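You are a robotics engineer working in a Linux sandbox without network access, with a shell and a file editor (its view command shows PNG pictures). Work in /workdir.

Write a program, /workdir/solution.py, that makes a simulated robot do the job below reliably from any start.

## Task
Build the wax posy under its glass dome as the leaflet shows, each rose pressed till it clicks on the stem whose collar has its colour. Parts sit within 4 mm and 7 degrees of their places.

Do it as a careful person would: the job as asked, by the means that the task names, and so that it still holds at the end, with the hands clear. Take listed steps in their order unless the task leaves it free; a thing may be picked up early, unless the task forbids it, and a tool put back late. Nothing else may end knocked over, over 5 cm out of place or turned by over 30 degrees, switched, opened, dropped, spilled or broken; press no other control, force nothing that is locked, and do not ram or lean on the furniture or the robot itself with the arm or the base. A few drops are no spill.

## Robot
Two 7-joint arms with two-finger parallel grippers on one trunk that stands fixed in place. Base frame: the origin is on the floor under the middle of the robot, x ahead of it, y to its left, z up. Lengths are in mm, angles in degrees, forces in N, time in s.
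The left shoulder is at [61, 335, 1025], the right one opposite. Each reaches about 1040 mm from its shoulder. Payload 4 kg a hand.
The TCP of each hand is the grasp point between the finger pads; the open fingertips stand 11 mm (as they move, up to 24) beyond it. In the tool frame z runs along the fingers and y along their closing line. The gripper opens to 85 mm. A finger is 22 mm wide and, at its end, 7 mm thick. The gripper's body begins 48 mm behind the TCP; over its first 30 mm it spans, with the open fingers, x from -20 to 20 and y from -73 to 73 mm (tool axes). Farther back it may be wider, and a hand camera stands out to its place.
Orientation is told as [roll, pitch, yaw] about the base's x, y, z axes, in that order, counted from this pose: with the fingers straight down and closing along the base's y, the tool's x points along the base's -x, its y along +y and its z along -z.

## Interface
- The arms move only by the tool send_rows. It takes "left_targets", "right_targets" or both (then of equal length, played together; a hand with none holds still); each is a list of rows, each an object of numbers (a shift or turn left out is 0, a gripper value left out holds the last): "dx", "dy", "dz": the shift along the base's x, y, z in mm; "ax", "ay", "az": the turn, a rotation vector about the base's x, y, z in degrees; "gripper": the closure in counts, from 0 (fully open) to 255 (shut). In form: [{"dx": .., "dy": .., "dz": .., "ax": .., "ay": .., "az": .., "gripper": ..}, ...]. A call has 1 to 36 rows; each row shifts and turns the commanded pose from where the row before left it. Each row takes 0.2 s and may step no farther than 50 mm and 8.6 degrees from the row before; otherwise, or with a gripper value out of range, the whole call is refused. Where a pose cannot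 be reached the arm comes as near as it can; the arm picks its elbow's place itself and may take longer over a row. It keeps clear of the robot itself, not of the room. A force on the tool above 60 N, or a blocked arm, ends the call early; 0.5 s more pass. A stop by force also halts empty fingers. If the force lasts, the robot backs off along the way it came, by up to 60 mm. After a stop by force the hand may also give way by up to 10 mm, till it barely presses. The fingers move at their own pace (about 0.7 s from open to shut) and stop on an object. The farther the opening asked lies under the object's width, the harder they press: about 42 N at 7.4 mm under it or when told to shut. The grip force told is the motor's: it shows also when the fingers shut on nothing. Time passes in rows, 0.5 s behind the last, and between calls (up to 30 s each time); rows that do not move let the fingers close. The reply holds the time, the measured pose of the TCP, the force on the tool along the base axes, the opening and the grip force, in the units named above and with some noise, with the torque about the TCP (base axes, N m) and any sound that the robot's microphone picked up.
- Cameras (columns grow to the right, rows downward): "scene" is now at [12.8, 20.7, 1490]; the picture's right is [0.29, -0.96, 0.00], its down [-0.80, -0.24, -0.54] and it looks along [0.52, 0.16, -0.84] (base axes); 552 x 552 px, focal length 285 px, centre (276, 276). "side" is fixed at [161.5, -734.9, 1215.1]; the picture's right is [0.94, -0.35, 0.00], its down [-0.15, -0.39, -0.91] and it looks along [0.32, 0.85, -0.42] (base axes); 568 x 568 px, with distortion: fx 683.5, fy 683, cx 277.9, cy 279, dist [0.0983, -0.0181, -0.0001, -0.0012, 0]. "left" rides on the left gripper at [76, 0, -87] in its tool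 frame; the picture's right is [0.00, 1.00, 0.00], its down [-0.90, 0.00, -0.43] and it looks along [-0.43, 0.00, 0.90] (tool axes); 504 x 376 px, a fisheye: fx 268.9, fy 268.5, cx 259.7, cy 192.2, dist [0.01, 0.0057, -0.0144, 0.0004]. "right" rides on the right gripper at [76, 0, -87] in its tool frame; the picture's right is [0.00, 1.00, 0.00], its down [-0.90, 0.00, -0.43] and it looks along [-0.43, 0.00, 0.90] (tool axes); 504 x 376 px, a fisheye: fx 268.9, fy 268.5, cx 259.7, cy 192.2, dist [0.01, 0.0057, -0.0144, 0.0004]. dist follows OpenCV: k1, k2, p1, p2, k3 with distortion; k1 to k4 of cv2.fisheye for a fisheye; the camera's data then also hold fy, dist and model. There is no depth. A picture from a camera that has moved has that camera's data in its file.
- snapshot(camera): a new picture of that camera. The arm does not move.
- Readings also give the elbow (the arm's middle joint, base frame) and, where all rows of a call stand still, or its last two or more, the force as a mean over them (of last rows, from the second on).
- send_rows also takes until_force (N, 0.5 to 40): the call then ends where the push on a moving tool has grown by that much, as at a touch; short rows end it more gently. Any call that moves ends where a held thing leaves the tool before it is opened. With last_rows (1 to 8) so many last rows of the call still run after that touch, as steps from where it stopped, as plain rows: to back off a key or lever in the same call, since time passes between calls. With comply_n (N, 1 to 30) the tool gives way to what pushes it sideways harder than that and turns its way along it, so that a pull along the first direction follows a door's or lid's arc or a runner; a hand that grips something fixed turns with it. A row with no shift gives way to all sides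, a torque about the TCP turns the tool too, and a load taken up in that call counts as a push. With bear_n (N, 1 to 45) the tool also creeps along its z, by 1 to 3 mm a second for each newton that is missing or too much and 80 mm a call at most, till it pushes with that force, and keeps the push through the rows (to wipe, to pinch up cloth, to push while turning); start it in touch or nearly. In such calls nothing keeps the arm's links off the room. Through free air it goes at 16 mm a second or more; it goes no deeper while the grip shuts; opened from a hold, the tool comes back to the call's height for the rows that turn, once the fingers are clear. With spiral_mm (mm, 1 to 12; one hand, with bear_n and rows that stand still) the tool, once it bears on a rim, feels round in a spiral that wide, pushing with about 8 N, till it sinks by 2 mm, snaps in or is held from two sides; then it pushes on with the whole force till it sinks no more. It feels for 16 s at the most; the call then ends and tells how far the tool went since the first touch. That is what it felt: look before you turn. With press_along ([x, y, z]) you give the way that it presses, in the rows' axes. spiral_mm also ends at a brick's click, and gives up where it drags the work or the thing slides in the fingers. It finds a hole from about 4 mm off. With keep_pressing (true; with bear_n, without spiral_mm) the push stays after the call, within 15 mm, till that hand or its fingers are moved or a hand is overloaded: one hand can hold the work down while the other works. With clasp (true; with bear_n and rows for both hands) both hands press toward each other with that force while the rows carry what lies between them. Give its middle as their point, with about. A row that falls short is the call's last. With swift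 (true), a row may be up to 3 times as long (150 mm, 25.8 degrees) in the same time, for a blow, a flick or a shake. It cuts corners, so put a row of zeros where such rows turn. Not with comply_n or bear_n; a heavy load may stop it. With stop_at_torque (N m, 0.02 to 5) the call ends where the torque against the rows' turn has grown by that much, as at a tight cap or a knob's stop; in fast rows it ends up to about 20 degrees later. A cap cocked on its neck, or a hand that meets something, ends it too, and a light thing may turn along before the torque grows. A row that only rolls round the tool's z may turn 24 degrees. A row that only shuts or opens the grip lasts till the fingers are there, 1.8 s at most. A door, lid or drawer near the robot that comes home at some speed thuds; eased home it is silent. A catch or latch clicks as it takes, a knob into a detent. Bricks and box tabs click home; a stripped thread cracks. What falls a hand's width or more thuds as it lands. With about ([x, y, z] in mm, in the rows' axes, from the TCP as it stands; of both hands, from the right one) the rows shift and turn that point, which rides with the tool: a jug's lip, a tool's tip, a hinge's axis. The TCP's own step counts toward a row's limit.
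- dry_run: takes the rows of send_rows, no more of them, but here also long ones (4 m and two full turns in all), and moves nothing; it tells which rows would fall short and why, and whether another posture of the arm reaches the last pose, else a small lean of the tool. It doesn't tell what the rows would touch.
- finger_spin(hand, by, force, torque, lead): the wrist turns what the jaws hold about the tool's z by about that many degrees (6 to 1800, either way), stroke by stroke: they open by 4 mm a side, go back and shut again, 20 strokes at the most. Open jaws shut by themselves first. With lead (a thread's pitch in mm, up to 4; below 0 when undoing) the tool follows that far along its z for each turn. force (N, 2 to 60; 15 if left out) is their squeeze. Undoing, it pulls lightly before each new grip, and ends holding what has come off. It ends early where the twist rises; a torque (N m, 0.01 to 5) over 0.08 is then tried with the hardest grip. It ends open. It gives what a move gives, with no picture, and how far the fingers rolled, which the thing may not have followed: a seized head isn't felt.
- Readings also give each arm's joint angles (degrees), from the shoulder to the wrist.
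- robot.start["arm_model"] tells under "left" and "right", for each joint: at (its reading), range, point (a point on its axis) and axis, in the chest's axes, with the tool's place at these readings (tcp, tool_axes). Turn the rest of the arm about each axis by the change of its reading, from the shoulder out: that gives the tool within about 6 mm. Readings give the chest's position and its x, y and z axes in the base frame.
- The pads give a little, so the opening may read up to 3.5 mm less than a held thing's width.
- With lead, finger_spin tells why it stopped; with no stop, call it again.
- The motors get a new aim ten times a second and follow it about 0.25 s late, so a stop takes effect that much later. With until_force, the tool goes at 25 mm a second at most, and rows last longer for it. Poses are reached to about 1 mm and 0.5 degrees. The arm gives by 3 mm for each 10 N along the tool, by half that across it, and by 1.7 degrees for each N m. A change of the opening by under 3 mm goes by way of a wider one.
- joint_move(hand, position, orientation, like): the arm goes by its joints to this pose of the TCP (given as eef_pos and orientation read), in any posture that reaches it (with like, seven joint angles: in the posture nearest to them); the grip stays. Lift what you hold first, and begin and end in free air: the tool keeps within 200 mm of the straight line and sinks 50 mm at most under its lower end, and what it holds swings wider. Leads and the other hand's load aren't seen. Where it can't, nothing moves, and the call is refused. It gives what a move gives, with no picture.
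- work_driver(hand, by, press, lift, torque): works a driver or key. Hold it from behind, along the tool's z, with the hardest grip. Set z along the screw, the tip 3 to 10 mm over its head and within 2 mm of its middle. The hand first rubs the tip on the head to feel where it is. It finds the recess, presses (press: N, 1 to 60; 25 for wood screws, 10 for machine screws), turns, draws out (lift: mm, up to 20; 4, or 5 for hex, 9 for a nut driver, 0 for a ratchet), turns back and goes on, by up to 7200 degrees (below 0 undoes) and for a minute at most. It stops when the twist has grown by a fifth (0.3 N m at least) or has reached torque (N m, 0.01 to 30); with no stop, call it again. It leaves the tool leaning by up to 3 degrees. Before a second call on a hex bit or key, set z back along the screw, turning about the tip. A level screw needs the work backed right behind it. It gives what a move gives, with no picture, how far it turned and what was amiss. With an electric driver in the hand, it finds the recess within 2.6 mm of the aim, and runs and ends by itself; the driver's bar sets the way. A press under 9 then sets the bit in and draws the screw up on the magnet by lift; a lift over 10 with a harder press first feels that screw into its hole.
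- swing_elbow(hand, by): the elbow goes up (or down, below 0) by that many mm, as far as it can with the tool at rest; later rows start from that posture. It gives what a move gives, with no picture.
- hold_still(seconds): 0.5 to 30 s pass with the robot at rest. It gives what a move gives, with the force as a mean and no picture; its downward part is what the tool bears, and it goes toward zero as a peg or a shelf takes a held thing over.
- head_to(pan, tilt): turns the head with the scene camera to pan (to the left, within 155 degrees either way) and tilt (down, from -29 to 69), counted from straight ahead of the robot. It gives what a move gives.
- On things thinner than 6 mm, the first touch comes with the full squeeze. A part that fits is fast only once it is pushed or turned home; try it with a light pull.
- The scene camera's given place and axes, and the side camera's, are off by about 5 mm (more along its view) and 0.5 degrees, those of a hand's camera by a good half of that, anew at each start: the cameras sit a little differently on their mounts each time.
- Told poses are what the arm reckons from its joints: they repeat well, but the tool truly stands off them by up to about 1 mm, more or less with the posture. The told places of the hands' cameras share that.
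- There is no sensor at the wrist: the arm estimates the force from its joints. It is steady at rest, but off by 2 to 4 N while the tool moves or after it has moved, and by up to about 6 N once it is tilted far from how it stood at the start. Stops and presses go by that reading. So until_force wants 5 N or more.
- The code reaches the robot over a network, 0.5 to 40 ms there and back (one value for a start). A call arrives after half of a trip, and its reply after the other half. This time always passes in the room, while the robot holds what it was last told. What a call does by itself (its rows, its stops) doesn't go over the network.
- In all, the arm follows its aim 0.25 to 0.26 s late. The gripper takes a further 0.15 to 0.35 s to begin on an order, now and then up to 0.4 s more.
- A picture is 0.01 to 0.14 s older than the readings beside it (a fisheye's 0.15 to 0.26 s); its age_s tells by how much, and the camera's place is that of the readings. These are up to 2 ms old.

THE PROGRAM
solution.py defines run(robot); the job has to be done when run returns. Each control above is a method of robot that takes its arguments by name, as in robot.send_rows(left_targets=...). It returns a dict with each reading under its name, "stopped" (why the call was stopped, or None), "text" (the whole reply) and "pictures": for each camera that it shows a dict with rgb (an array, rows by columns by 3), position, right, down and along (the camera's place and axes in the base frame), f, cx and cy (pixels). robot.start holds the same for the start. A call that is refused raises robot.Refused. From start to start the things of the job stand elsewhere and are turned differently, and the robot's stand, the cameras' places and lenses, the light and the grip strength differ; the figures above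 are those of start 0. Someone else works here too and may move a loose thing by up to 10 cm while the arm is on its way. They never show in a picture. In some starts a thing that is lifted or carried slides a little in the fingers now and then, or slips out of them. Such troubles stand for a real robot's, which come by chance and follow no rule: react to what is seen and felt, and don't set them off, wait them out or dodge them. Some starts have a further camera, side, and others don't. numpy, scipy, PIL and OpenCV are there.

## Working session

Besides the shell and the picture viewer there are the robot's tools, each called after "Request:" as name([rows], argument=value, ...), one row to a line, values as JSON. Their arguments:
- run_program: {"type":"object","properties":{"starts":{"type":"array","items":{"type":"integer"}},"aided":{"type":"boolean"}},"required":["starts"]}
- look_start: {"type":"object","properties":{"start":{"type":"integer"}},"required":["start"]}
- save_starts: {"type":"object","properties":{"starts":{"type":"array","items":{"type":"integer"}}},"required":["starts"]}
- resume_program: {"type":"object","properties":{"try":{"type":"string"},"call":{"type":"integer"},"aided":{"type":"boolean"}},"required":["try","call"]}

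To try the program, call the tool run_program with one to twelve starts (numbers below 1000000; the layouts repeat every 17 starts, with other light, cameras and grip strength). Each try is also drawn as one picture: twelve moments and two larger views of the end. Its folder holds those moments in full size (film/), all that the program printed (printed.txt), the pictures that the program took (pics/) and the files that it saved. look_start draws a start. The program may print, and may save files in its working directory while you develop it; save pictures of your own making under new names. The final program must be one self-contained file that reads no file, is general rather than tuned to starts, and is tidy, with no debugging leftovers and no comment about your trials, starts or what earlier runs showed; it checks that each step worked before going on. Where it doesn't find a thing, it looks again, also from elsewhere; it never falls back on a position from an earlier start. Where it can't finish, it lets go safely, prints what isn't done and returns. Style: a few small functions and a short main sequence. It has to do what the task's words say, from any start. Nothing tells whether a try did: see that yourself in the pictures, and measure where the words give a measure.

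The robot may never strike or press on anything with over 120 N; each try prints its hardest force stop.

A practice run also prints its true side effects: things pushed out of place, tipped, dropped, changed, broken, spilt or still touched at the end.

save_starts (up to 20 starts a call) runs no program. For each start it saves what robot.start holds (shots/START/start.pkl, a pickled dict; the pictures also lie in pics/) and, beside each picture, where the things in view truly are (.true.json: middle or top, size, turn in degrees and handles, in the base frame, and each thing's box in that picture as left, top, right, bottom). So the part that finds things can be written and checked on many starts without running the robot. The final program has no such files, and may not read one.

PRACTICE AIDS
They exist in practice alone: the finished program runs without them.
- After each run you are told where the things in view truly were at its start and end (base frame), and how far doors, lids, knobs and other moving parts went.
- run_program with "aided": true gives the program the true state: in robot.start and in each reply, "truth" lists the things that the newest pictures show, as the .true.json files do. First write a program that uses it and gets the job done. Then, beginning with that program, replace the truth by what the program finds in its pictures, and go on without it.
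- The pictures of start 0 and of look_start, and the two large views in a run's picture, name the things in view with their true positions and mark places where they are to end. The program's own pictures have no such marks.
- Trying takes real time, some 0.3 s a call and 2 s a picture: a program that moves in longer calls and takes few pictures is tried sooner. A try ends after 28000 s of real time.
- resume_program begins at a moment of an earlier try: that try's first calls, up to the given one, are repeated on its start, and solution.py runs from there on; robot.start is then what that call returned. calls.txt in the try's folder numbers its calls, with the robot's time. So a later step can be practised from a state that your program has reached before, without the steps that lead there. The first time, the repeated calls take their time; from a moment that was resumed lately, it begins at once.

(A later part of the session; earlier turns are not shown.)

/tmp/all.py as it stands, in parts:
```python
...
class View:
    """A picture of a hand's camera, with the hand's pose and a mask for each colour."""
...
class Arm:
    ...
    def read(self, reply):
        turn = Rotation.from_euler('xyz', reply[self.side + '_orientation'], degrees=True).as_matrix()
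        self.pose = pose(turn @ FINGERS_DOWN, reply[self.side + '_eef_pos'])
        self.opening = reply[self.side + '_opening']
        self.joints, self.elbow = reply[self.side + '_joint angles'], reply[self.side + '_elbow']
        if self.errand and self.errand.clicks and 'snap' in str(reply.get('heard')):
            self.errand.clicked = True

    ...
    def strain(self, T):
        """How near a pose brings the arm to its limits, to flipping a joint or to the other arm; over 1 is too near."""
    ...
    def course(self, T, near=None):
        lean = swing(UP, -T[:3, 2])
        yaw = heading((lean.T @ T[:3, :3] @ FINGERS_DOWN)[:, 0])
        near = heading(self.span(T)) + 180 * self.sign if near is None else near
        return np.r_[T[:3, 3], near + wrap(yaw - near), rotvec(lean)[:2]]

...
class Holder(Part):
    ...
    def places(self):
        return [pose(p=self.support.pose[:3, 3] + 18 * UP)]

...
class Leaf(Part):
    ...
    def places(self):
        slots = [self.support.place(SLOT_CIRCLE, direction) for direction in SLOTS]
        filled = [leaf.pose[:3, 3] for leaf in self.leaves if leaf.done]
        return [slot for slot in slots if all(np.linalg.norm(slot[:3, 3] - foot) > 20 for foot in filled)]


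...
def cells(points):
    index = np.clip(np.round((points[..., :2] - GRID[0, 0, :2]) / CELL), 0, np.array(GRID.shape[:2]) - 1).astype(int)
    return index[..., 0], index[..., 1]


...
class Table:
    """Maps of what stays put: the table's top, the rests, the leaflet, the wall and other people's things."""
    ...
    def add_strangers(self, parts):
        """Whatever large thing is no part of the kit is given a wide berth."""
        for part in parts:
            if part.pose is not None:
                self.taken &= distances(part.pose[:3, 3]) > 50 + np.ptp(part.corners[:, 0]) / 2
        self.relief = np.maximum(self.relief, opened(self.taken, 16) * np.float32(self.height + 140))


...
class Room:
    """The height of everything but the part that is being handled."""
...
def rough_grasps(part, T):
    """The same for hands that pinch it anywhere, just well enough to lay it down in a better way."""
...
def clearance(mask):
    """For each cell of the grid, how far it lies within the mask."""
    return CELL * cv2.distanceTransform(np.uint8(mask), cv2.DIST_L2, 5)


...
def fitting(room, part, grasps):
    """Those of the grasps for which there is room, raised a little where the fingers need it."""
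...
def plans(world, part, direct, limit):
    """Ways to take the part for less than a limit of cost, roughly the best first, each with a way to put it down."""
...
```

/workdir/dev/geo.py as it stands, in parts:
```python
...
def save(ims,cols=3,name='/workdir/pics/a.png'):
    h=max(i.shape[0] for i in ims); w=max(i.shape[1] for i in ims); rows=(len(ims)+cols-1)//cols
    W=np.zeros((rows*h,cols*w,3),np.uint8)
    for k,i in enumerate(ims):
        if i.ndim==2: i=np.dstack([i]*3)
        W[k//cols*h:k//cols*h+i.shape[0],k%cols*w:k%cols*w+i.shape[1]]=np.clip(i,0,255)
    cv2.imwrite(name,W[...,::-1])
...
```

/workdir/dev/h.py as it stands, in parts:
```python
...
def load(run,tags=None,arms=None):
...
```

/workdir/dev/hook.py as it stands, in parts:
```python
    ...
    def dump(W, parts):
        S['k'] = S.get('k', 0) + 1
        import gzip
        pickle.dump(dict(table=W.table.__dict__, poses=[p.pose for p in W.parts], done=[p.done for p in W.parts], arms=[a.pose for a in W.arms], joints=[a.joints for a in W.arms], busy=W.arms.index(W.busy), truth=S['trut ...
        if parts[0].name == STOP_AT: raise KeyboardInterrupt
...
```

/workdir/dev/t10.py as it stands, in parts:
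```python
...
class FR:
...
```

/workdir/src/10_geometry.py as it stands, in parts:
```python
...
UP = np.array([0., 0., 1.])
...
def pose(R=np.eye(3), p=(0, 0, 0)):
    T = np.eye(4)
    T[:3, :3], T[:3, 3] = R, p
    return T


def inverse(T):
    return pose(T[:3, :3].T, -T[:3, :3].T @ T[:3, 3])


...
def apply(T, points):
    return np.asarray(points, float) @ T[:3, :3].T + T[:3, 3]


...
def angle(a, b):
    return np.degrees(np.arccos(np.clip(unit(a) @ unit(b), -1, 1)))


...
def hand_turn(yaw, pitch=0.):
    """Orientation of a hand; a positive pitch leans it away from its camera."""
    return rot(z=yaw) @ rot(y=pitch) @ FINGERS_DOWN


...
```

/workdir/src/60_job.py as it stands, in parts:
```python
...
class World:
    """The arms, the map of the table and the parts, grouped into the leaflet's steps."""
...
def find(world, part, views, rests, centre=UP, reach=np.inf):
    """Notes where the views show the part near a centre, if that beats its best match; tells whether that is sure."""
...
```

View /workdir/pics/f1.png

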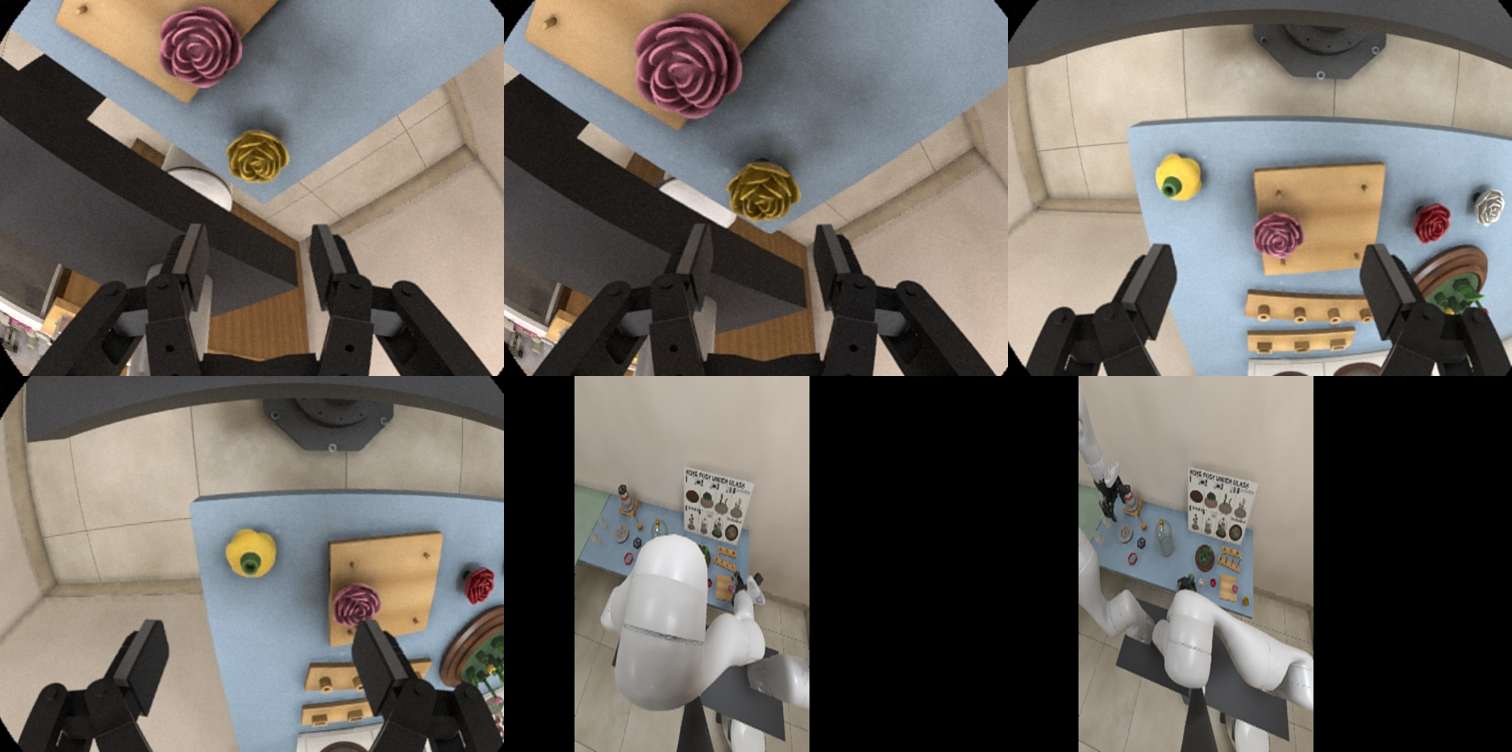

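```bash
cd /workdir && python3 - <<'E'
L=[l.split() for l in open('runs/033_start185644/calls.txt')]
n=0; out=[]
for l in L:
    if l[3]!='dry_run': n+=1
    out.append((n,l[0],l[1],l[3]))
import glob
pics=sorted(int(f.split('/')[-1].split('_')[0]) for f in glob.glob('runs/033_start185644/pics/*.json'))
snaps=[o for o in out if o[3]=='snapshot']
pics=[p for p in pics if p>0]
print(len(pics),len(snaps))
m={p:s for p,s in zip(pics,snaps)}
for a,b in ((766,790),(905,920),(1099,1113)):
    print(a,m[a],b,m[b]); print('; '.join('%s %s %s'%(o[1],o[2],o[3][:4]) for o in out[int(m[a][1])-1:int(m[b][1])]))
E
cat src/40_scene.py
```

```text
394 394
766 (693, '717', '899.9', 'snapshot') 790 (716, '741', '934.4', 'snapshot')
717 899.9 snap; 718 900.5 dry_; 719 901.2 send; 720 901.9 send; 721 904.4 send; 722 905.3 send; 723 906.7 send; 724 907.6 send; 725 907.6 snap; 726 909.5 send; 727 910.5 send; 728 910.5 snap; 729 912.5 send; 730 914.0 send; 731 915.8 send; 732 917.1 send; 733 918.5 send; 734 923.8 send; 735 925.3 send; 736 926.5 send; 737 930.2 send; 738 931.9 send; 739 933.4 send; 740 934.4 send; 741 934.4 snap
905 (829, '854', '1036.8', 'snapshot') 920 (842, '868', '1063.3', 'snapshot')
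854 1036.8 snap; 855 1040.9 dry_; 856 1042.3 send; 857 1043.0 send; 858 1049.8 send; 859 1051.0 send; 860 1051.9 send; 861 1053.0 send; 862 1055.6 send; 863 1057.8 send; 864 1058.5 send; 865 1061.3 swin; 866 1062.4 send; 867 1063.3 send; 868 1063.3 snap
1099 (1018, '1044', '1242.4', 'snapshot') 1113 (1031, '1058', '1267.5', 'snapshot')
1044 1242.4 snap; 1045 1246.2 dry_; 1046 1247.3 send; 1047 1248.0 send; 1048 1254.2 send; 1049 1255.1 send; 1050 1256.1 send; 1051 1257.2 send; 1052 1259.8 send; 1053 1262.1 send; 1054 1262.8 send; 1055 1265.3 swin; 1056 1266.6 send; 1057 1267.5 send; 1058 1267.5 snap
# ---------------------------------------------------------------- the parts, and finding them

class Part:
    """A piece of the kit. It is found by the patch of its colour that lies round its mark, and held at its grip."""
    rests = [(0, 0)]                # tilts in which it comes to rest, each with the height of what it rests on
    turns = [0]                     # headings to try while it stands upright
    odd_rests = []                  # further ways of lying, to try when it is looked at closely
    spins = range(0, 360, 15)       # turns about its axis that change nothing
    leans = (20, 28, 12, 36, 44)    # angles of the hand to its axis, the best first
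    pinches = (0,)                  # how far along its axis from the grip it may also be pinched
    bite = 6                        # how far from the fingertips it is held
    depth, leeway = 9, (5, 9)       # how far it goes into its seat, and by what shift and turn it may seem off there
    clicks = False                  # whether it is pressed on till it clicks
    least, sure = 0.6, 0.84         # the scores from which it counts as found, and as needing no closer look
    hovers = (90, 45)               # heights over its seat from which to measure first the hold and then the seat
    slack = (2.5, .7, 2.5, 1.5, 4, 2)   # how far it may shift and turn in the fingers, in the tool's axes
    play = (4, 4, 2, 0.1, 0.1, 0)       # how far it may shift and turn in its seat, in its own axes
    # where to try it in turn: so far ahead of its seat, aside of it and twisted
    probes = ((0, 0, 0), (0, 0, 0), (2, 0, 0), (-2, 0, 0), (0, 2, 0), (0, -2, 0), (3.5, 0, 0), (-3.5, 0, 0))

    def __init__(self, name, shape, colour, mark, radius, grip=None, width=0):
        self.name, self.shape, self.colour, self.radius, self.width = name, shape, colour, radius, width
        self.mark, self.grip, self.wax = np.array(mark, float), np.array(grip or mark, float), WAX.get(colour, colour)
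        self.corners = np.vstack([piece.corners for piece in shape if piece.colour != 'cover'])
        self.held_shape = self.seated_shape = self.bulk = shape
        self.pose, self.support, self.done, self.doubtful, self.clicked = None, None, False, False, False
        self.score, self.merit, self.failures, self.missed_at, self.laid_at = 0, 0, [], [], []

    def forget(self):
        self.pose, self.merit = None, 0

    def placed(self, R, spot, floor):
        """The pose in which the part, turned by R, touches a floor of that height with its mark over the spot."""
        return pose(R, np.r_[spot[:2] - (R @ self.mark)[:2], floor - (self.corners @ R[2]).min()])

    def resting(self, tilt, turn, spot, floor):
        return self.placed(rot(z=turn) @ rot(x=-tilt), spot, floor)

    @cached_property
    def lyings(self):
        """The tilts and orientations in which the part can lie on the bare table."""
        tilts = [tilt for tilt, floor in self.rests if not floor]
        return [(tilt, pose(rot(x=-tilt) @ rot(z=spin))) for tilt, spin in product(tilts, self.spins)]

    def seats(self):
        return [seat @ pose(rot(z=spin)) for seat in self.places() for spin in self.spins]

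    def is_seated(self):
        shift, turn = self.leeway
        return any(np.linalg.norm(apply(self.pose - seat, self.mark)) < shift and turn_between(seat, self.pose) < turn
                   for seat in self.seats())

    def has_its_colour(self, T, views):
        return True

    def refresh(self, views, freedom=1):
        """Measures the part anew where it stands; tells whether it is still there."""
        T, share = fit(self.seated_shape, self.pose, views, np.multiply(self.play, freedom))
        if share > 0.3 and abs(T[2, 3] - self.pose[2, 3]) < 4:
            self.pose = T
        return self.pose is T


class Base(Part):
    def __init__(self):
        super().__init__('base', BASE_SHAPE, 'walnut', (0, 0, 18), 68)


class Holder(Part):
    turns, spins, leans = range(0, 120, 20), (0, 120, 240), (0, 12, 20, -12, 28)
    odd_rests, hovers, leeway = [(0, 10), (0, 27)], (60, 35), (5, 4)
    play = (4, 4, 2, 0.3, 0.3, 3)

    def __init__(self, base):
        super().__init__('holder', holder_shape(False), 'green', (0, 0, 8), 46, (0, 0, 27), 16)
        self.support, self.seated_shape = base, holder_shape(True)

    def places(self):
        return [pose(p=self.support.pose[:3, 3] + 18 * UP)]

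    def refresh(self, views):
        """The holder's heading can be told only while most of it is in sight."""
        in_sight = fit(self.seated_shape, self.pose, views, self.play)[1] > 0.6
        return super().refresh(views, (1, 1, 1, 0, 0, in_sight))

    def righted(self, T):
        """A pose that moves with the holder while that is turned to the leaflet's heading."""
        return turned(T, rot(z=-wrap(heading(self.pose[:3, 0]), 120)), self.pose[:3, 3])

    def place(self, circle, direction):
        """The floor of the socket that lies in this direction from the middle."""
        turn = wrap(heading(self.pose[:3, 0]), 120) + direction
        return pose(rot(z=turn - 90), self.pose[:3, 3] + circle * toward(turn) + 6 * UP)


class Leaf(Part):
    rests = [(73, 0), (73, 10), (-115, 0), (-115, 10)]
    odd_rests = list(product((55, 73, 90, -80, -110), (2, 8, 14, 22, 32)))
    turns, spins, leans, depth = range(0, 360, 20), (0,), (28, 36, 20, 44, 14, 56), 11
    pinches, slack, play = (0, -8, -17, 5, -26), (2.5, .7, 2.5, 4.5, 4, 6), (1, 1, 1.5, 4, 3, 4)
    probes = ((0, 0, 0), (0, 0, 0), (0, 0, 4), (0, 0, -4), (1.5, 0, 0), (-1.5, 0, 0), (0, 1.5, 0), (0, -1.5, 0))

    def __init__(self, holder, leaves):
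        super().__init__('leaf', leaf_shape(), 'leaf', (0, 3, 33), 10, (0, 3, 34), 22.8)
        self.support, self.leaves = holder, leaves

    def places(self):
        slots = [self.support.place(SLOT_CIRCLE, direction) for direction in SLOTS]
        filled = [leaf.pose[:3, 3] for leaf in self.leaves if leaf.done]
        return [slot for slot in slots if all(np.linalg.norm(slot[:3, 3] - foot) > 20 for foot in filled)]


class Stem(Part):
    rests = [(0, 10), (87, 0), (87, 10)]
    odd_rests = list(product((50, 70, 90, 110), (2, 10, 22, 32)))
    least, sure = 0.38, 0.5
    slack, play = (.8, .7, 2.5, 1.5, 4, 2), (0.7, 0.7, 1, 3, 3, 0)

    def __init__(self, holder, colour):
        self.length, self.direction = STEMS[colour]
        super().__init__(colour + ' stem', stem_shape(colour, self.length, 12), WAX[colour], (0, 0, self.length - 12),
                         4.5, width=9.6)
        self.depth, self.pinches = 26 if self.direction is None else 13, range(0, 8 - self.length, -10)
        self.support, self.hovers = holder, (min(150, 2.2 * self.length), self.depth + 30)
        self.held_shape = stem_shape(colour, self.length)
        self.seated_shape = stem_shape(colour, self.length, self.depth)
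        self.bulk = self.shape + [Piece('cover', lathe((5.5, self.length), count=12))]

    def places(self):
        return [self.support.place(0 if self.direction is None else SOCKET_CIRCLE, self.direction or 0)]

    def pivot(self):
        """The point in the socket about which the stem can tip."""
        return apply(self.places()[0], self.depth / 2 * UP)

    def has_its_colour(self, T, views):
        """Red and pink collars differ only in how deep their colour is."""
        return (presence(self, T, views, 'deep rosy') > 0.3 * presence(self, T, views)) == self.name.startswith('red')

    def refresh(self, views):
        holder_seen = self.support.refresh(views)
        self.pose = pose(self.pose[:3, :3], self.places()[0][:3, 3])
        seen = super().refresh(views) and presence(self, self.pose, views) > 0.3
        if not seen:
            self.pose = self.places()[0]
        return seen or holder_seen


class Rose(Part):
    rests = list(product((0, 60, -180), (0, 10)))
    odd_rests = list(product((30, 60, 100, 140, 180), (2, 12, 22, 32)))
    bite, depth, hovers, clicks = 10, 8, (60, 36), True
    play, leeway = (0.5, 0.5, 0.5, 3, 3, 0), (8, 9)

    def __init__(self, stem, colour):
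        super().__init__(colour + ' rose', rose_shape(colour), colour, (0, 0, 23), 18, (0, 0, 25), 38)
        self.support = stem

    def places(self):
        return [pose(p=apply(self.support.pose, self.support.length * UP) - self.depth * UP)]

    def refresh(self, views):
        """Measures how far the rose has tipped with its stem from the upright."""
        stem = self.support
        stem.support.refresh(views)
        stem.pose = stem.places()[0]
        self.pose, share = fit(self.shape, self.places()[0], views, self.play, pose(p=stem.pivot()))
        return share > 0.3

    def righted(self, T):
        """A pose that moves with the rose while its stem is stood upright in the socket."""
        pivot = self.support.pivot()
        return turned(T, swing(apply(self.pose, self.mark) - pivot, UP), pivot)


class Dome(Part):
    leans, bite, hovers = (0, 12, 20, -12, 28), 11, (150, 22)
    play = (3, 3, 3, 1, 1, 0)

    def __init__(self, base):
        super().__init__('dome', DOME_SHAPE, 'yellow', (0, 0, 174), 11, (0, 0, 176), 22)
        self.support = base

    def places(self):
        return [pose(p=self.support.pose[:3, 3] + 17.5 * UP)]


def presence(part, T, views, colour=None):
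    """How much of the patch round a part's mark shows this colour, or else its own."""
    mark, shares = apply(T, part.mark), []
    for view in views:
        size = part.radius * view.focal[0] / np.linalg.norm(mark - view.eye[:3, 3])
        pixels = view.pixels(mark) + size * lathe((0.5, 0), (0.85, 0), count=16)[:, :2]
        shares += list(view.sample(view.masks[colour or part.colour], pixels)[view.sample(view.free, pixels) > 0.9])
    return np.mean(shares) if shares else 0.


def patches(part, views, heights, allowed):
    """Places, the likeliest first, at which all views show a patch of the part's colour and size."""
    spots = []
    for view in views:
        mask = cv2.morphologyEx(view.masks[part.colour], cv2.MORPH_CLOSE, np.ones((3, 3)))
        depth = cv2.GaussianBlur(cv2.distanceTransform(mask, cv2.DIST_L2, 5), (0, 0), 1.5)
        peaks = np.argwhere((depth == cv2.dilate(depth, np.ones((7, 7)))) & (depth * view.free > 0.07 * part.radius))
        spots += [view.at_height(peaks[:, ::-1], z) for z in heights]
    spots = np.vstack(spots)
    spots, best = spots[allowed(spots)][:30000], []
    if not len(spots):
        return best
    votes, voters = 0, 0.5
    for view in views:
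        pixels = view.pixels(spots)
        size = part.radius * view.focal[0] / np.linalg.norm(spots - view.eye[:3, 3], axis=1)
        rings = (pixels[:, None] + size[:, None, None] * ring[:, :2]
                 for ring in (lathe((0.3, 0), (0.7, 0), count=8), lathe((1.6, 0), count=16)))
        inner, outer = (view.sample(view.masks[part.colour], ring).mean(1) for ring in rings)
        free = view.sample(view.free, pixels)
        votes, voters = votes + free * (inner - outer), voters + free
    score = votes / voters
    while score.max() > min(0.35, 0.017 * part.radius) and len(best) < 10:
        best.append(spots[score.argmax()])
        score[apart(spots, best[-1]) < max(part.radius, 12)] = 0
    return best


Match = namedtuple('Match', 'score pose usual')
Ground = namedtuple('Ground', 'height relief')


def settle(part, guess, views, ground, usual=True):
    """Fits a part that lies about: at the height and tilt of the guess or, unless it lies as usual, in any way."""
    mark, upright = apply(guess, part.mark), guess[2, 2] > 0.99
    turn = 0 if upright and len(part.turns) == 1 else 10
    reach = min(12, 2600 / min(np.linalg.norm(view.eye[:3, 3] - mark) for view in views))
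    spread = [4, 4, 0, 0, 0, turn] if usual else [4, 4, 3, 6, 6, turn]
    T, share = fit(part.shape, guess, views, spread, pose(p=mark), reach)
    corners = apply(T, part.corners)
    afloat, sunk = (corners[:, 2] - ground.relief[cells(corners)]).min(), ground.height - corners[:, 2].min()
    likely = 0.03 * usual + 0.03 * upright - 0.02 * np.clip(max(afloat, sunk) - 5, 0, 15)
    return Match(0.6 * overlap(part.shape, T, views) + 0.4 * share + likely, T, usual)


def improve(part, match, views, ground):
    """Tries a part that lies in an odd way rolled and tipped in all ways, for as long as that helps."""
    middle = part.corners.mean(0)
    for _ in range(3):
        centre, across = apply(match.pose, middle), unit(np.cross(match.pose[:3, 2] + [1e-3, 0, 0], UP))
        turns = [rot(*tip * across) @ match.pose[:3, :3] @ rot(z=roll) for tip in (0, -20, 20, -40, 40)
                 for roll in range(0, 360, 30 * len(part.spins))]
        guesses = [pose(R, centre - R @ middle + up * UP) for R in turns for up in (0, -5, 5)]
        guesses = best_first((overlap(part.shape, T, views), T) for T in guesses)[:8]
        better = best_first(settle(part, T, views, ground, False) for _, T in guesses)[0]
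        if better.score < match.score + 0.01:
            break
        match = better
    return match


def telling(views, spot):
    """Up to four views that show the spot from close by and from different sides."""
    ways = {view: view.eye[:3, 3] - spot for view in views if view.sees(spot[None])[0]}
    chosen = sorted(ways, key=lambda view: np.linalg.norm(ways[view]))[:1]
    while len(chosen) < min(4, len(ways)):
        chosen.append(max(ways, key=lambda view: min(angle(ways[view], ways[other]) for other in chosen)
                          / np.linalg.norm(ways[view]) ** 3))
    return chosen


def recognise(part, views, ground, allowed, rests):
    """What may be the part in these views, lying in one of these ways or nearly so; the best match first."""
    heights = [apply(part.resting(tilt, 0, UP, ground.height + floor), part.mark)[2] for tilt, floor in rests]
    found = []
    for spot in patches(part, views, heights, allowed):
        near, guesses = telling(views, spot), []
        for (tilt, floor), height in zip(rests, heights):
            if abs(height - spot[2]) < 13 and near:
                centre = near[0].at_height(near[0].pixels(spot), height)
                turns = range(0, 360, 20) if tilt % 180 else part.turns
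                poses = [part.resting(tilt, turn, centre, ground.height + floor) for turn in turns]
                scores = np.array([overlap(part.shape, T, near) for T in poses])
                peaks = (scores >= np.roll(scores, 1)) & (scores >= np.roll(scores, -1)) | (tilt == 0)
                guesses += [Match(scores[i], poses[i], (tilt, floor) in part.rests) for i in np.flatnonzero(peaks)]
        guesses = best_first(guesses)[:max(6, len(rests) // 2)]
        if guesses and guesses[0].score > max([0.1] + [0.45 * score for score, *_ in found]):
            matches = best_first(settle(part, guess.pose, near, ground) for guess in guesses if guess.usual)
            matches += [settle(part, match.pose, near, ground) for match in matches[:1]]
            if not matches or matches[-1].score < 0.9:
                matches += [settle(part, guess.pose, near, ground, False) for guess in guesses]
            found += [(match.score, match, near) for match in best_first(matches)[:1]
                      if part.has_its_colour(match.pose, near)]
    found = best_first(found)
    if found and found[0][0] < part.sure and len(rests) > len(part.rests):
        return best_first(improve(part, match, near, ground) for _, match, near in found[:2])
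    return [match for _, match, _ in found]
```

```bash
cd /workdir && cat dev/fuzz.py dev/w.py | head -120; sed -n 1,60p src/20_vision.py
```

```text
# random landings on flat ground: can the planner bring the part to its seat?
exec(open('/workdir/dev/w.py').read())
import re
def stages():
    out=[]
    for run in sorted(os.listdir('/workdir/runs')):
        if run[:3] in ('021','023'):
            seen=set()
            for l in open('/workdir/runs/%s/trace.txt'%run):
                m=re.search(r'PLAN (\d+) (.*) (left|right) direct',l)
                if m and m[2] not in ('holder','dome'): out.append((run,int(m[1]),m[2]))
    return out
def land(W,p,rng):
    room=Room(W,p); a,b=p.pose[:3,3],W.base.pose[:3,3]
    for _ in range(500):
        spot=a+(b-a)*rng.random()+rng.normal(0,70,3)
        tilt=rng.choice({'l':[73,-115],'m':[87],'e':[60,60,180]}['l' if p.name=='leaf' else p.name[-1]])
        floor=room.relief[cells(spot)]
        if floor>W.table.height+11 or floor<W.table.height-1: continue
        T=p.resting(tilt,rng.uniform(0,360),spot,floor); C=apply(T,p.corners); C=np.vstack([C,(C+C.mean(0))/2,C.mean(0)])
        if (C[:,2]>room.relief[cells(C)]-0.5).all() and room.relief[cells(C.mean(0))]==floor and W.table.holds(C).all() and (floor>W.table.height+1 or W.table.bare[cells(C.mean(0))]): return tilt,T
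def first_plan(W,p):
    for direct,limit in ((True,10+4*len(p.laid_at)),(False,12),(True,99),(False,99)):
        got=next(plans(W,p,direct,limit),None)
        if got: return got
def chain_(W,p,n=5):
    out=[]
    for k in range(n):
        got=first_plan(W,p)
        if not got: return out+['NONE']
        pl,way=got; hold=inverse(pl.hand)@p.pose; T=way[-1]@hold
        out.append('%s%s%.0f'%(pl.arm.side[0],'d' if pl.direct else 'R',pl.cost))
        if pl.direct: return out
        W.busy=pl.arm; pl.arm.pose=moved(way[-1],70*UP); p.laid_at.append(apply(T,p.mark))
        if p.name=='leaf': p.pose=p.resting(73 if T[2,1]<0.3 else -115,heading(T[:3,0]),apply(T,p.mark),W.table.height)
        else: p.pose=p.resting(87 if 'stem' in p.name else 0 if T[2,2]>0.97 else 60,heading(T[:3,2])-90,apply(T,p.mark),W.table.height)
    return out+['LOOP']
def case(seed):
    rng=np.random.default_rng(seed); run,k,name=ST[rng.integers(len(ST))]
    W=dumped('%s/choose%d.pkl'%(run,k)); p=[q for q in W.parts if q.name==name and not q.done and q.pose is not None][0]
    got=land(W,p,rng)
    if got: p.pose=got[1]; return run,k,W,p,got[0]
ST=stages()
if __name__=='__main__':
    for seed in (map(int,sys.argv[2:]) if sys.argv[1]=='s' else range(int(sys.argv[1]),int(sys.argv[2]))):
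        c=case(seed)
        if not c: continue
        run,k,W,p,tilt=c; t0=time.time(); at=apply(p.pose,p.mark).round()
        print(seed,run,k,p.name,tilt,at,' '.join(chain_(W,p)),'%.0fs'%(time.time()-t0),flush=True)
# rebuilds the World of a run as it was just before look number i (or after the last look, with i=None)
exec(open('/workdir/dev/t10.py').read().split("def world_of")[0])
def rebuild(run,i,busy=None):
    L=log(run); W=World(FR()); last=max(k for k in range(i+1) if 'sweep' in L[k]['tag']); first=last
    while 'sweep' in L[first-1]['tag']: first-=1
    first=max(first,last-9); f='/tmp/tab_%s_%d.pkl'%(run,last)
    nxt=L[min(i+1,len(L)-1)]
    for p,T,d in zip(W.parts,nxt['poses'],nxt['done']): p.pose=T; p.done=d; p.score=0.8
    if not os.path.exists(f):
        t=Table([view(run,k) for k in range(first,last+1)],W.base.pose)
        ref=next((l['poses'] for l in L[last+1:] if 'sweep' not in l['tag']),nxt['poses'])
        t.add_strangers([types.SimpleNamespace(pose=T,corners=p.corners) for p,T in zip(W.parts,ref)]); pickle.dump(t.__dict__,open(f,'wb'))
    W.table=Table.__new__(Table); W.table.__dict__=pickle.load(open(f,'rb'))
    W.busy=W.arms[L[i]['cam']=='right']; W.busy.pose=L[i]['pose']; W.busy.opening=L[i]['opening']
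    return W
def dumped(path):
    import gzip; d=pickle.load(gzip.open('/workdir/runs/'+path,'rb')); W=World(FR()); W.table=Table.__new__(Table); W.table.__dict__=d['table']; W.table.middle=d['poses'][0][:3,3]
    for p,T,done in zip(W.parts,d['poses'],d['done']): p.pose=T; p.done=done; p.score=0.8
    for a,T,j in zip(W.arms,d['arms'],d['joints']): a.pose=T; a.joints=j
    W.busy=W.arms[d['busy']]; return W
def why(W,p,direct,n=5):
    room=Room(W,p); t0=time.time()
    G=sorted(direct_grasps(p,p.pose) if direct else rough_grasps(p),key=itemgetter(0))
    F=sorted(fitting(W,room,p,G),key=itemgetter(0))
    R=[(hand,o,a) for c,hand,o in G for a in W.arms if a.strain(hand)<1]
    print(p.name,'direct' if direct else 'rough',len(G),'reach',len(R),'fit',len(F),'best gap %.1f'%max([-99]+[room.gap(a,h,o,min(o-7,p.width)) for h,o,a in R]),'%.1fs'%(time.time()-t0))
    for cost,arm,hand,o in F[:n]:
        hold=inverse(hand)@p.pose; t0=time.time()
        goals=[g for *_,g in seatings(room,arm,p,hold,hand)] if direct else list(islice(lay_downs(W,room,arm,p,hold,hand),2))
        there,s=room.route(arm,arm.pose,moved(hand,70*UP),o)
        on=[room.route(arm,hand,moved(g,45*UP),p.width,apply(hold,p.corners)) for g in goals[:2]]
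        print('   ',arm.side,'%.1f'%cost,arm.course(hand).round(),'there z %.0f s %.2f'%(there[-2][2,3],s),'goals',len(goals),['z %.0f s %.2f'%(w[-2][2,3],s) for w,s in on],'%.1fs'%(time.time()-t0))
def relief_pic(W,centre,half=50,size=300,without=None):
    i,j=cells(np.asarray(centre,float)); R=np.pad(Room(W,without).relief,half,mode='edge')[i:i+2*half,j:j+2*half]
    return np.ascontiguousarray(cv2.resize(cv2.applyColorMap(np.uint8(np.clip((R-740)*4,0,255)),cv2.COLORMAP_JET)[::-1,::-1,::-1],(size,size),interpolation=cv2.INTER_NEAREST))
# ---------------------------------------------------------------- pictures

# Lower and upper limits of hue, saturation and brightness, from log ratios to the table's colour.
COLOURS = {
    'table': ((-180, 0, -0.9), (180, 0.1, 0.5)),
    'white': ((-75, 0.11, -0.6), (-20, 0.36, 1)),
    'green': ((-150, 0.2, -2.4), (-88, 3, 1)),
    'shaft': ((-150, 0.25, -2.4), (-68, 3, 0.1)),
    'leaf': ((-130, 0.52, -0.8), (-95, 3, 1)),
    'vivid': ((-135, 0.55, -2.4), (-90, 3, 1)),
    'yellow': ((-87, 0.68, -1.6), (-61, 4, 1)),
    'wood': ((-64, 0.38, -0.6), (-46, 0.8, 1)),
    'walnut': ((-50, 0.26, -2.2), (-20, 1.2, -0.2)),
    'pink': ((-14, 0.3, -2), (25, 0.9, 1)),
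    'red': ((-15, 0.85, -3), (15, 4, 0)),
    'rosy': ((-17, 0.3, -3), (25, 4, 1)),
    'deep rosy': ((-17, 0.74, -3), (25, 4, 1)),
    'cover': ((0, 9, 0), (0, 9, 0)),
}
# Edges that are told by how red, green and blue change from the inside to the outside.
CONTRASTS = {'hole': (.6, .6, .6), 'rubber': (.6, .6, .6), 'steel': (-.6, -.6, -.6), 'shaft': (.8, .2, .5),
             'gilt': (-.5, -.5, 1), 'within gilt': (.5, .5, -1)}


def table_colour(rgb):
    """The table is the bluest bright surface in view."""
    bright = rgb[rgb[..., 1] > 60]
    blueness = bright[:, 2] / (bright[:, 0] + 1)
    return np.median(bright[blueness > np.percentile(blueness, 90)], axis=0)


class View:
    """A picture of a hand's camera, with the hand's pose and a mask for each colour."""

    def __init__(self, arm, picture):
        self.arm, self.hand, self.opening = arm, arm.pose, arm.opening
        axes = Rotation.from_matrix(np.c_[picture['right'], picture['down'], picture['along']]).as_matrix()
        self.told = inverse(self.hand) @ pose(axes, picture['position'])
        self.focal = np.array([picture['f'], picture['fy']])
        self.centre = np.array([picture['cx'], picture['cy']])
        self.bend = np.r_[picture['dist'][::-1], 1]
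        self.rgb = picture['rgb'].astype(np.float32)
        smooth = cv2.GaussianBlur(self.rgb, (0, 0), 0.8) + 4
        if arm.table_colour is None:
            arm.table_colour = table_colour(smooth)
        log = np.log(smooth / arm.table_colour).astype(np.float32)
        red, blue = log[..., 0] - log[..., 1], log[..., 2] - log[..., 1]
        tones = np.dstack([np.degrees(np.arctan2(blue, red)), np.hypot(red, blue), log[..., 1]])
        self.masks = {name: cv2.inRange(tones, *np.float64(limits)) // 255 for name, limits in COLOURS.items()}
        self.masks['ridge'] = np.uint8(cv2.morphologyEx(log[..., 1], cv2.MORPH_TOPHAT, np.ones((11, 11))) > 0.2)
        height, width = self.rgb.shape[:2]
        coarse = np.dstack(np.meshgrid(np.arange(2, width, 4), np.arange(2, height, 4)))
        self.free = cv2.resize(np.uint8(self.sees(self.eye[:3, 3] + 500 * self.rays(coarse))), (width, height))

    @property
    def eye(self):
        return self.hand @ self.arm.mount @ self.told

    def pixels(self, points):
        local = apply(inverse(self.eye), points)
```

```bash
cd /workdir && sed -n 1,40p dev/t10.py | head -40; cat > dev/unaided.py <<'E'
exec(open('/workdir/dev/w.py').read())
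import json, glob
from PIL import Image
TOLD = pose(Rotation.from_matrix(np.array([[0,1,0],[-.9,0,-.43],[-.43,0,.9]]).T).as_matrix(), [76,0,-87])
def uview(W, run, n, opening):
    f = glob.glob('/workdir/runs/%s/pics/%03d_*.json' % (run, n))[0]; d = json.load(open(f))
    d['rgb'] = np.array(Image.open(f[:-4] + 'png').convert('RGB'))
    arm = W.arms['right' in f]
    eye = pose(Rotation.from_matrix(np.c_[d['right'], d['down'], d['along']]).as_matrix(), d['position'])
    arm.pose, arm.opening = eye @ inverse(TOLD), opening
    return View(arm, d)
def uworld(run, first, base):
    W = World(FR()); ns = sorted(int(f.split('/')[-1].split('_')[0]) for f in glob.glob('/workdir/runs/%s/pics/*.json' % run))
    ns = [n for n in ns if n >= first][:10]
    views = [uview(W, run, n, o) for n, o in zip(ns, (85,60,40,25,85,60,40,25,10,85))]
    W.base.pose, W.base.done = pose(p=base), True
    W.table = Table(views, W.base.pose)
    return W, views
def seat(W, n):
    for p in W.parts[1:n+1]:
        p.pose = p.places()[0]; p.done = True
E
cat > dev/u1.py <<'E'
exec(open('/workdir/dev/unaided.py').read())
W, views = uworld('033_start185644', 920, [450, 50, 740]); seat(W, 8)
for p in sorted(W.parts[9:], key=lambda p: -p.width):
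    find(W, p, views, p.rests); print(p.name, p.score, apply(p.pose, p.mark), angle(p.pose[:3,2], UP))
W.table.add_strangers(W.parts)
p = W.parts[9]
W.busy = W.arms[0]; W.arms[0].pose = pose(hand_turn(0), [500,120,895]); W.arms[1].pose = W.arms[1].parking
pickle.dump((W.table.__dict__, [q.pose for q in W.parts]), open('/tmp/u1.pkl','wb'))
room = Room(W, p)
F = sorted(fitting(room, p, rough_grasps(p, p.pose)), key=itemgetter(0))
print(len(F), sum(a.side=='right' for _,a,_,_ in F))
for side in ('left','right'):
    for c,a,h,o in [f for f in F if f[1].side==side][:5]: print(side, '%.1f'%c, a.course(h).round(), '%.2f'%a.strain(h))
t0=time.time()
for pl, way in islice(plans(W, p, False, 99), 4): print(pl.arm.side, '%.1f'%pl.cost, [pl.arm.course(T).round() for T in way], time.time()-t0)
E
python3 dev/u1.py
```

```text
# offline: plans for every part of every surveyed layout (perception from the stored survey)
exec(open('/workdir/dev/t4.py').read().split("if __name__")[0])
class FR:
    Refused=Exception
    start={k:v for s,g in (('left',1),('right',-1)) for k,v in {s+'_orientation':[0,0,90*g],s+'_eef_pos':[390,510*g,1000],s+'_opening':85,s+'_joint angles':[0]*6+[120],s+'_elbow':[0,0,1400]}.items()}
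def world_of(a):
    f='/tmp/w%s.pkl'%a; W=World(FR())
    if not os.path.exists(f):
        V=load(SURVEYS[int(a)]); tr=truths(V); V=[v for v in V if v.tag=='survey']
        for A in {v.arm for v in V}: calibrate(A,[v for v in V if v.arm is A])
        W.base.pose=pose(p=np.array([t for t in tr if t['name']=='walnut base'][0]['centre'])-13*UP); W.table=Table(V,W.base.pose)
        for p in W.parts[1:]: find(W,p,V,p.rests)
        W.table.add_strangers(W.parts)
        for p in W.parts[1:]:
            if p.pose is not None:
                e=min(np.linalg.norm(centre(p,p.pose)-t['centre']) for t in tr if t['name']==NAMES[p.name])
                if e>6: print(a,'OFF',p.name,round(e))
        pickle.dump((W.table.__dict__,[p.pose for p in W.parts]),open(f,'wb'))
    d,P=pickle.load(open(f,'rb')); W.table=Table.__new__(Table); W.table.__dict__=d
    for p,T in zip(W.parts,P): p.pose=T
    return W
if __name__=='__main__':
  for a in sys.argv[1:]:
    W=world_of(a); out=[]; t0=time.time()
    for parts in W.steps:
        while not all(p.done for p in parts):
            loose=[p for p in parts if not p.done]
            if any(p.pose is None for p in loose): out.append('MISSING '+loose[0].name); p=loose[0]; p.pose=p.seats()[0]; p.done=True; continue
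            for direct in (True,False):
                r=next(merge(*(plans(W,p,direct) for p in loose),key=lambda w:w[0].cost),None)
                if r: break
            if not r: out.append('NOWAY %s %s'%(loose[0].name,loose[0].pose[:3,3].round())); p=loose[0]; p.pose=p.seats()[0]; p.done=True; continue
            plan,way=r; p=plan.part; W.busy=plan.arm; hold=inverse(plan.hand)@p.pose
            out.append('%s%s:%s%.0f/%.0f z%.0f'%(''.join(w[0] for w in p.name.split()),'' if direct else '*ROUGH',plan.arm.side[0],plan.cost,angle(-plan.hand[:3,2],p.pose[:3,2]),way[-3][2,3]))
            p.pose=way[-1]@hold; p.done=direct
            if not direct and p.name=='leaf': p.pose=p.resting(73,heading(p.pose[:3,2])-90,apply(p.pose,p.mark),740)
            plan.arm.pose=moved(way[-1],40*UP); plan.arm.joints=[0]*7
            if len(out)>25: break
    print(a,'%.0fs'%(time.time()-t0),' '.join(out),flush=True)
yellow rose 0.7874087532885166 [ 295.47 -254.7   751.  ] 179.99988540334746
red rose 0.9557039711040152 [331.91 -26.49 763.  ] 0.00011459665254114654
pink rose 0.9830497167353218 [ 333.94 -171.99  773.  ] 0.00011459665254114654
white rose 0.9384842883463163 [318.14  48.02 763.  ] 0.00011459665254114654
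dome 0.9149020341461633 [455.94 346.49 914.  ] 0.00011459665254114654
844 454
left 5.7 [ 284. -252.  761.  165.  -16.  -58.] 0.83
left 6.8 [ 303. -250.  764.   30.  -23.   39.] 0.72
left 7.4 [ 299. -253.  766.   30.  -15.   26.] 0.67
left 7.5 [ 299. -252.  766.   45.  -21.   21.] 0.66
left 7.9 [ 298. -251.  766.   60.  -26.   15.] 0.72
right 6.1 [ 295. -267.  761.  -90.   60.   -0.] 0.79
right 6.5 [ 299. -266.  761.  -75.   58.   16.] 0.83
right 6.9 [ 302. -265.  761.  -60.   52.   30.] 0.87
right 7.0 [ 293. -246.  764.  -75.  -43.  -12.] 0.64
right 7.2 [ 302. -261.  764. -225.   32.   32.] 0.49
left 5.7 [array([500., 120., 899.,   0.,   0.,   0.]), array([ 284., -252.,  899.,  165.,  -16.,  -58.]), array([ 284., -252.,  831.,  165.,  -16.,  -58.]), array([ 284., -252.,  761.,  165.,  -16.,  -58.]), array([ 284., -252.,  824.,  165.,  -16.,  -58.]), array([327., 143., 824.,  30.,  29., -52.]), array([327., 143., 817.,  30.,  29., -52.]), array([327., 143., 772.,  30.,  29., -52.])] 3.0873212814331055
left 5.7 [array([500., 120., 899.,   0.,   0.,   0.]), array([ 284., -252.,  899.,  165.,  -16.,  -58.]), array([ 284., -252.,  831.,  165.,  -16.,  -58.]), array([ 284., -252.,  761.,  165.,  -16.,  -58.]), array([ 284., -252.,  817.,  165.,  -16.,  -58.]), array([297., 143., 817.,  30.,  29., -52.]), array([297., 143., 817.,  30.,  29., -52.]), array([297., 143., 772.,  30.,  29., -52.])] 3.1402761936187744
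right 6.1 [array([ 390., -550., 1000.,  -90.,    0.,    0.]), array([ 295., -267., 1000.,  -90.,   60.,   -0.]), array([ 295., -267.,  831.,  -90.,   60.,   -0.]), array([ 295., -267.,  761.,  -90.,   60.,   -0.]), array([ 295., -267.,  817.,  -90.,   60.,   -0.]), array([ 370., -255.,  817., -270.,   60.,   -1.]), array([ 370., -255.,  817., -270.,   60.,   -1.]), array([ 370., -255.,  772., -270.,   60.,   -1.])] 3.24214768409729
right 6.5 [array([ 390., -550., 1000.,  -90.,    0.,    0.]), array([ 299., -266., 1000.,  -75.,   58.,   16.]), array([ 299., -266.,  831.,  -75.,   58.,   16.]), array([ 299., -266.,  761.,  -75.,   58.,   16.]), array([ 299., -266.,  817.,  -75.,   58.,   16.]), array([ 370., -255.,  817., -270.,   60.,   -1.]), array([ 370., -255.,  817., -270.,   60.,   -1.]), array([ 370., -255.,  772., -270.,   60.,   -1.])] 3.344294309616089
```

```bash
cd /workdir && python3 - <<'E'
from PIL import Image
import json
r='runs/033_start185644/'
ims=[Image.open(r+'film/11_3067s.png'),Image.open(r+'pics/796_right.png'),Image.open(r+'pics/777_left.png')]
print([m.size for m in ims])
W=Image.new('RGB',(1104+504,752))
W.paste(ims[0],(0,0)); W.paste(ims[1],(1104,0)); W.paste(ims[2],(1104,376))
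W.save('pics/f2.png')
print(open(r+'pics/000_scene.json').read()); print(open(r+'pics/796_right.json').read()); print(open(r+'pics/777_left.json').read())
E
```

```text
[(640, 400), (504, 376), (504, 376)]
{"position": [9.5, 14.7, 1485.1], "right": [0.2189, -0.9758, 0.0], "down": [-0.8537, -0.1915, -0.4842], "along": [0.4725, 0.106, -0.8749], "f": 272.1, "cx": 276.0, "cy": 276.0, "age_s": 0.038}
{"position": [213.3, -239.3, 952.7], "right": [0.0565, 0.9984, -0.007], "down": [0.9008, -0.0479, 0.4315], "along": [0.4305, -0.0307, -0.9021], "f": 268.9, "cx": 259.7, "cy": 192.2, "fy": 268.5, "dist": [0.01, 0.0057, -0.0144, 0.0004], "model": "fisheye", "age_s": 0.206}
{"position": [373.6, -169.8, 868.1], "right": [0.7057, -0.7086, -0.0001], "down": [-0.4968, -0.4951, 0.7128], "along": [-0.5051, -0.5029, -0.7014], "f": 268.9, "cx": 259.7, "cy": 192.2, "fy": 268.5, "dist": [0.01, 0.0057, -0.0144, 0.0004], "model": "fisheye", "age_s": 0.208}
```

View /workdir/pics/f2.png

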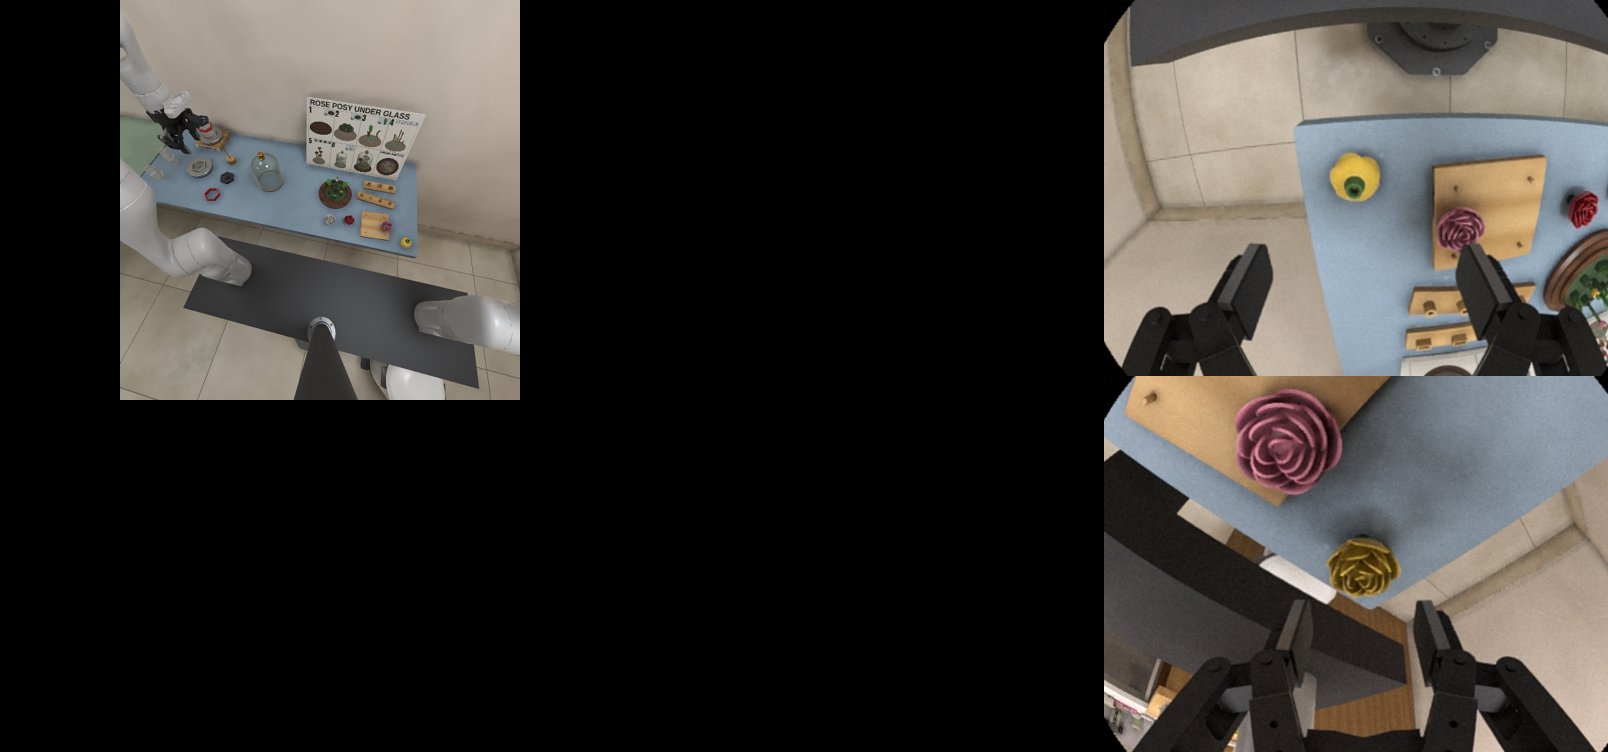

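```bash
cd /workdir && cat > dev/rolls.py <<'E'
import glob, re, numpy as np
out = {}
for f in sorted(glob.glob('runs/0[2-3]*/trace.txt')):
    L = open(f).read().split('\n')
    for i, l in enumerate(L):
        m = re.search(r'INJECT carry ([a-z ]+) \[([^\]]*)\]', l)
        if not m: continue
        p = np.array(m[2].split(), float)[:3]; name = m[1]
        cands = []; seen = False
        for k in L[i+1:i+150]:
            if 'SURVEY' in k: seen = True; cands = []; continue
            q = re.match(r' *[0-9.]+      ' + name + r' .*? at \[([^\]]*)\]', k)
            if seen and q: cands.append(np.array(q[1].split(), float))
            if seen and ('PLAN' in k or 'MISHAP' in k): break
        d = min([np.linalg.norm(c[:2] - p[:2]) for c in cands] or [999])
        out.setdefault(name.split()[-1], []).append((int(p[2] - 770), int(d)))
for k, v in out.items(): print(k, len(v), sorted(v))
E
python3 dev/rolls.py; cat > dev/u2.py <<'E'
exec(open('/workdir/dev/unaided.py').read())
W, views = uworld('033_start971020', 653, [600, 0, 740])
e = clearance(W.table.top) - 14
for s in ([507,-288],[615,-317],[431,-223],[434,-75],[479,-81],[441,55],[582,-239],[600,0],[585,293]): print(s, e[cells(np.array(s,float))])
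from PIL import Image
Image.fromarray(np.uint8(np.dstack([np.clip(e*2,0,255), W.table.bare*120, np.clip((W.table.relief-720)*4,0,255)]))[::-1,::-1]).save('pics/f3.png')
E
python3 dev/u2.py
```

```text
leaf 11 [(65, 0), (79, 128), (86, 4), (101, 18), (103, 17), (130, 41), (131, 18), (131, 19), (133, 9), (133, 46), (134, 5)]
stem 11 [(82, 6), (83, 3), (133, 36), (133, 47), (175, 48), (194, 61), (215, 5), (215, 51), (216, 7), (246, 5), (246, 6)]
holder 4 [(54, 1), (80, 1), (92, 2), (93, 13)]
rose 19 [(94, 5), (97, 999), (113, 4), (124, 6), (124, 15), (124, 20), (125, 14), (125, 48), (127, 20), (128, 999), (136, 10), (137, 4), (141, 6), (150, 3), (150, 4), (151, 999), (166, 4), (179, 5), (180, 109)]
[507, -288] 76.0
[615, -317] 50.0
[431, -223] 34.0
[434, -75] 36.0
[479, -81] 82.0
[441, 55] 42.0
[582, -239] 124.3938
[600, 0] 138.0
[585, 293] 188.0
```

View /workdir/pics/f3.png

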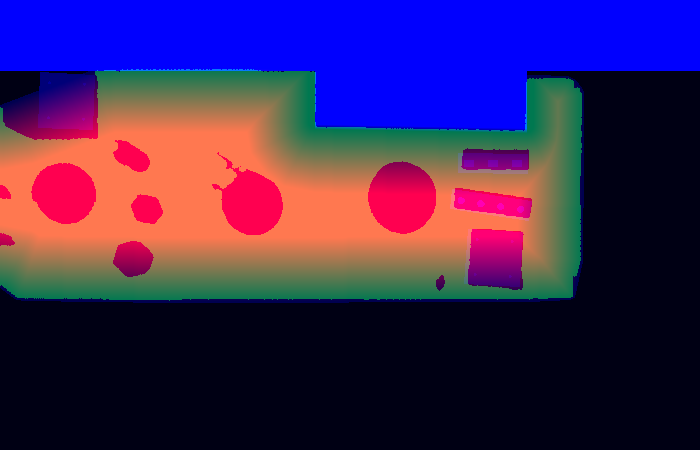

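```bash
cd /workdir && cp -r src dev/src_v2 && (timeout 280 python3 dev/fuzz.py 0 60 > /tmp/fz_old_a.txt 2>&1 & timeout 280 python3 dev/fuzz.py 60 120 > /tmp/fz_old_b.txt 2>&1; wait); head -3 dev/t4.py; wc -l /tmp/fz_old_*; grep -c "NONE\|LOOP" /tmp/fz_old_*; tail -3 /tmp/fz_old_a.txt
```

```text
exec(open('/workdir/dev/h.py').read())
NAMES={'base':'walnut base','holder':'green stem holder','leaf':'wax leaf','dome':'glass dome','yellow stem':'short stem','red stem':'medium stem','pink stem':'long stem','white stem':'tall stem',**{c+' rose':c+' wax rose' for c in STEMS}}
def centre(part,T):
  30 /tmp/fz_old_a.txt
  40 /tmp/fz_old_b.txt
  70 total
/tmp/fz_old_a.txt:0
/tmp/fz_old_b.txt:1
27 021_start1 3 leaf -115 [420. 162. 744.] lR20 ld3 14s
28 023_start40 12 white stem 87 [ 329. -135.  757.] rd6 0s
29 023_start47 18 white rose 180 [291.   4. 752.] rR5 rd4 5s
```

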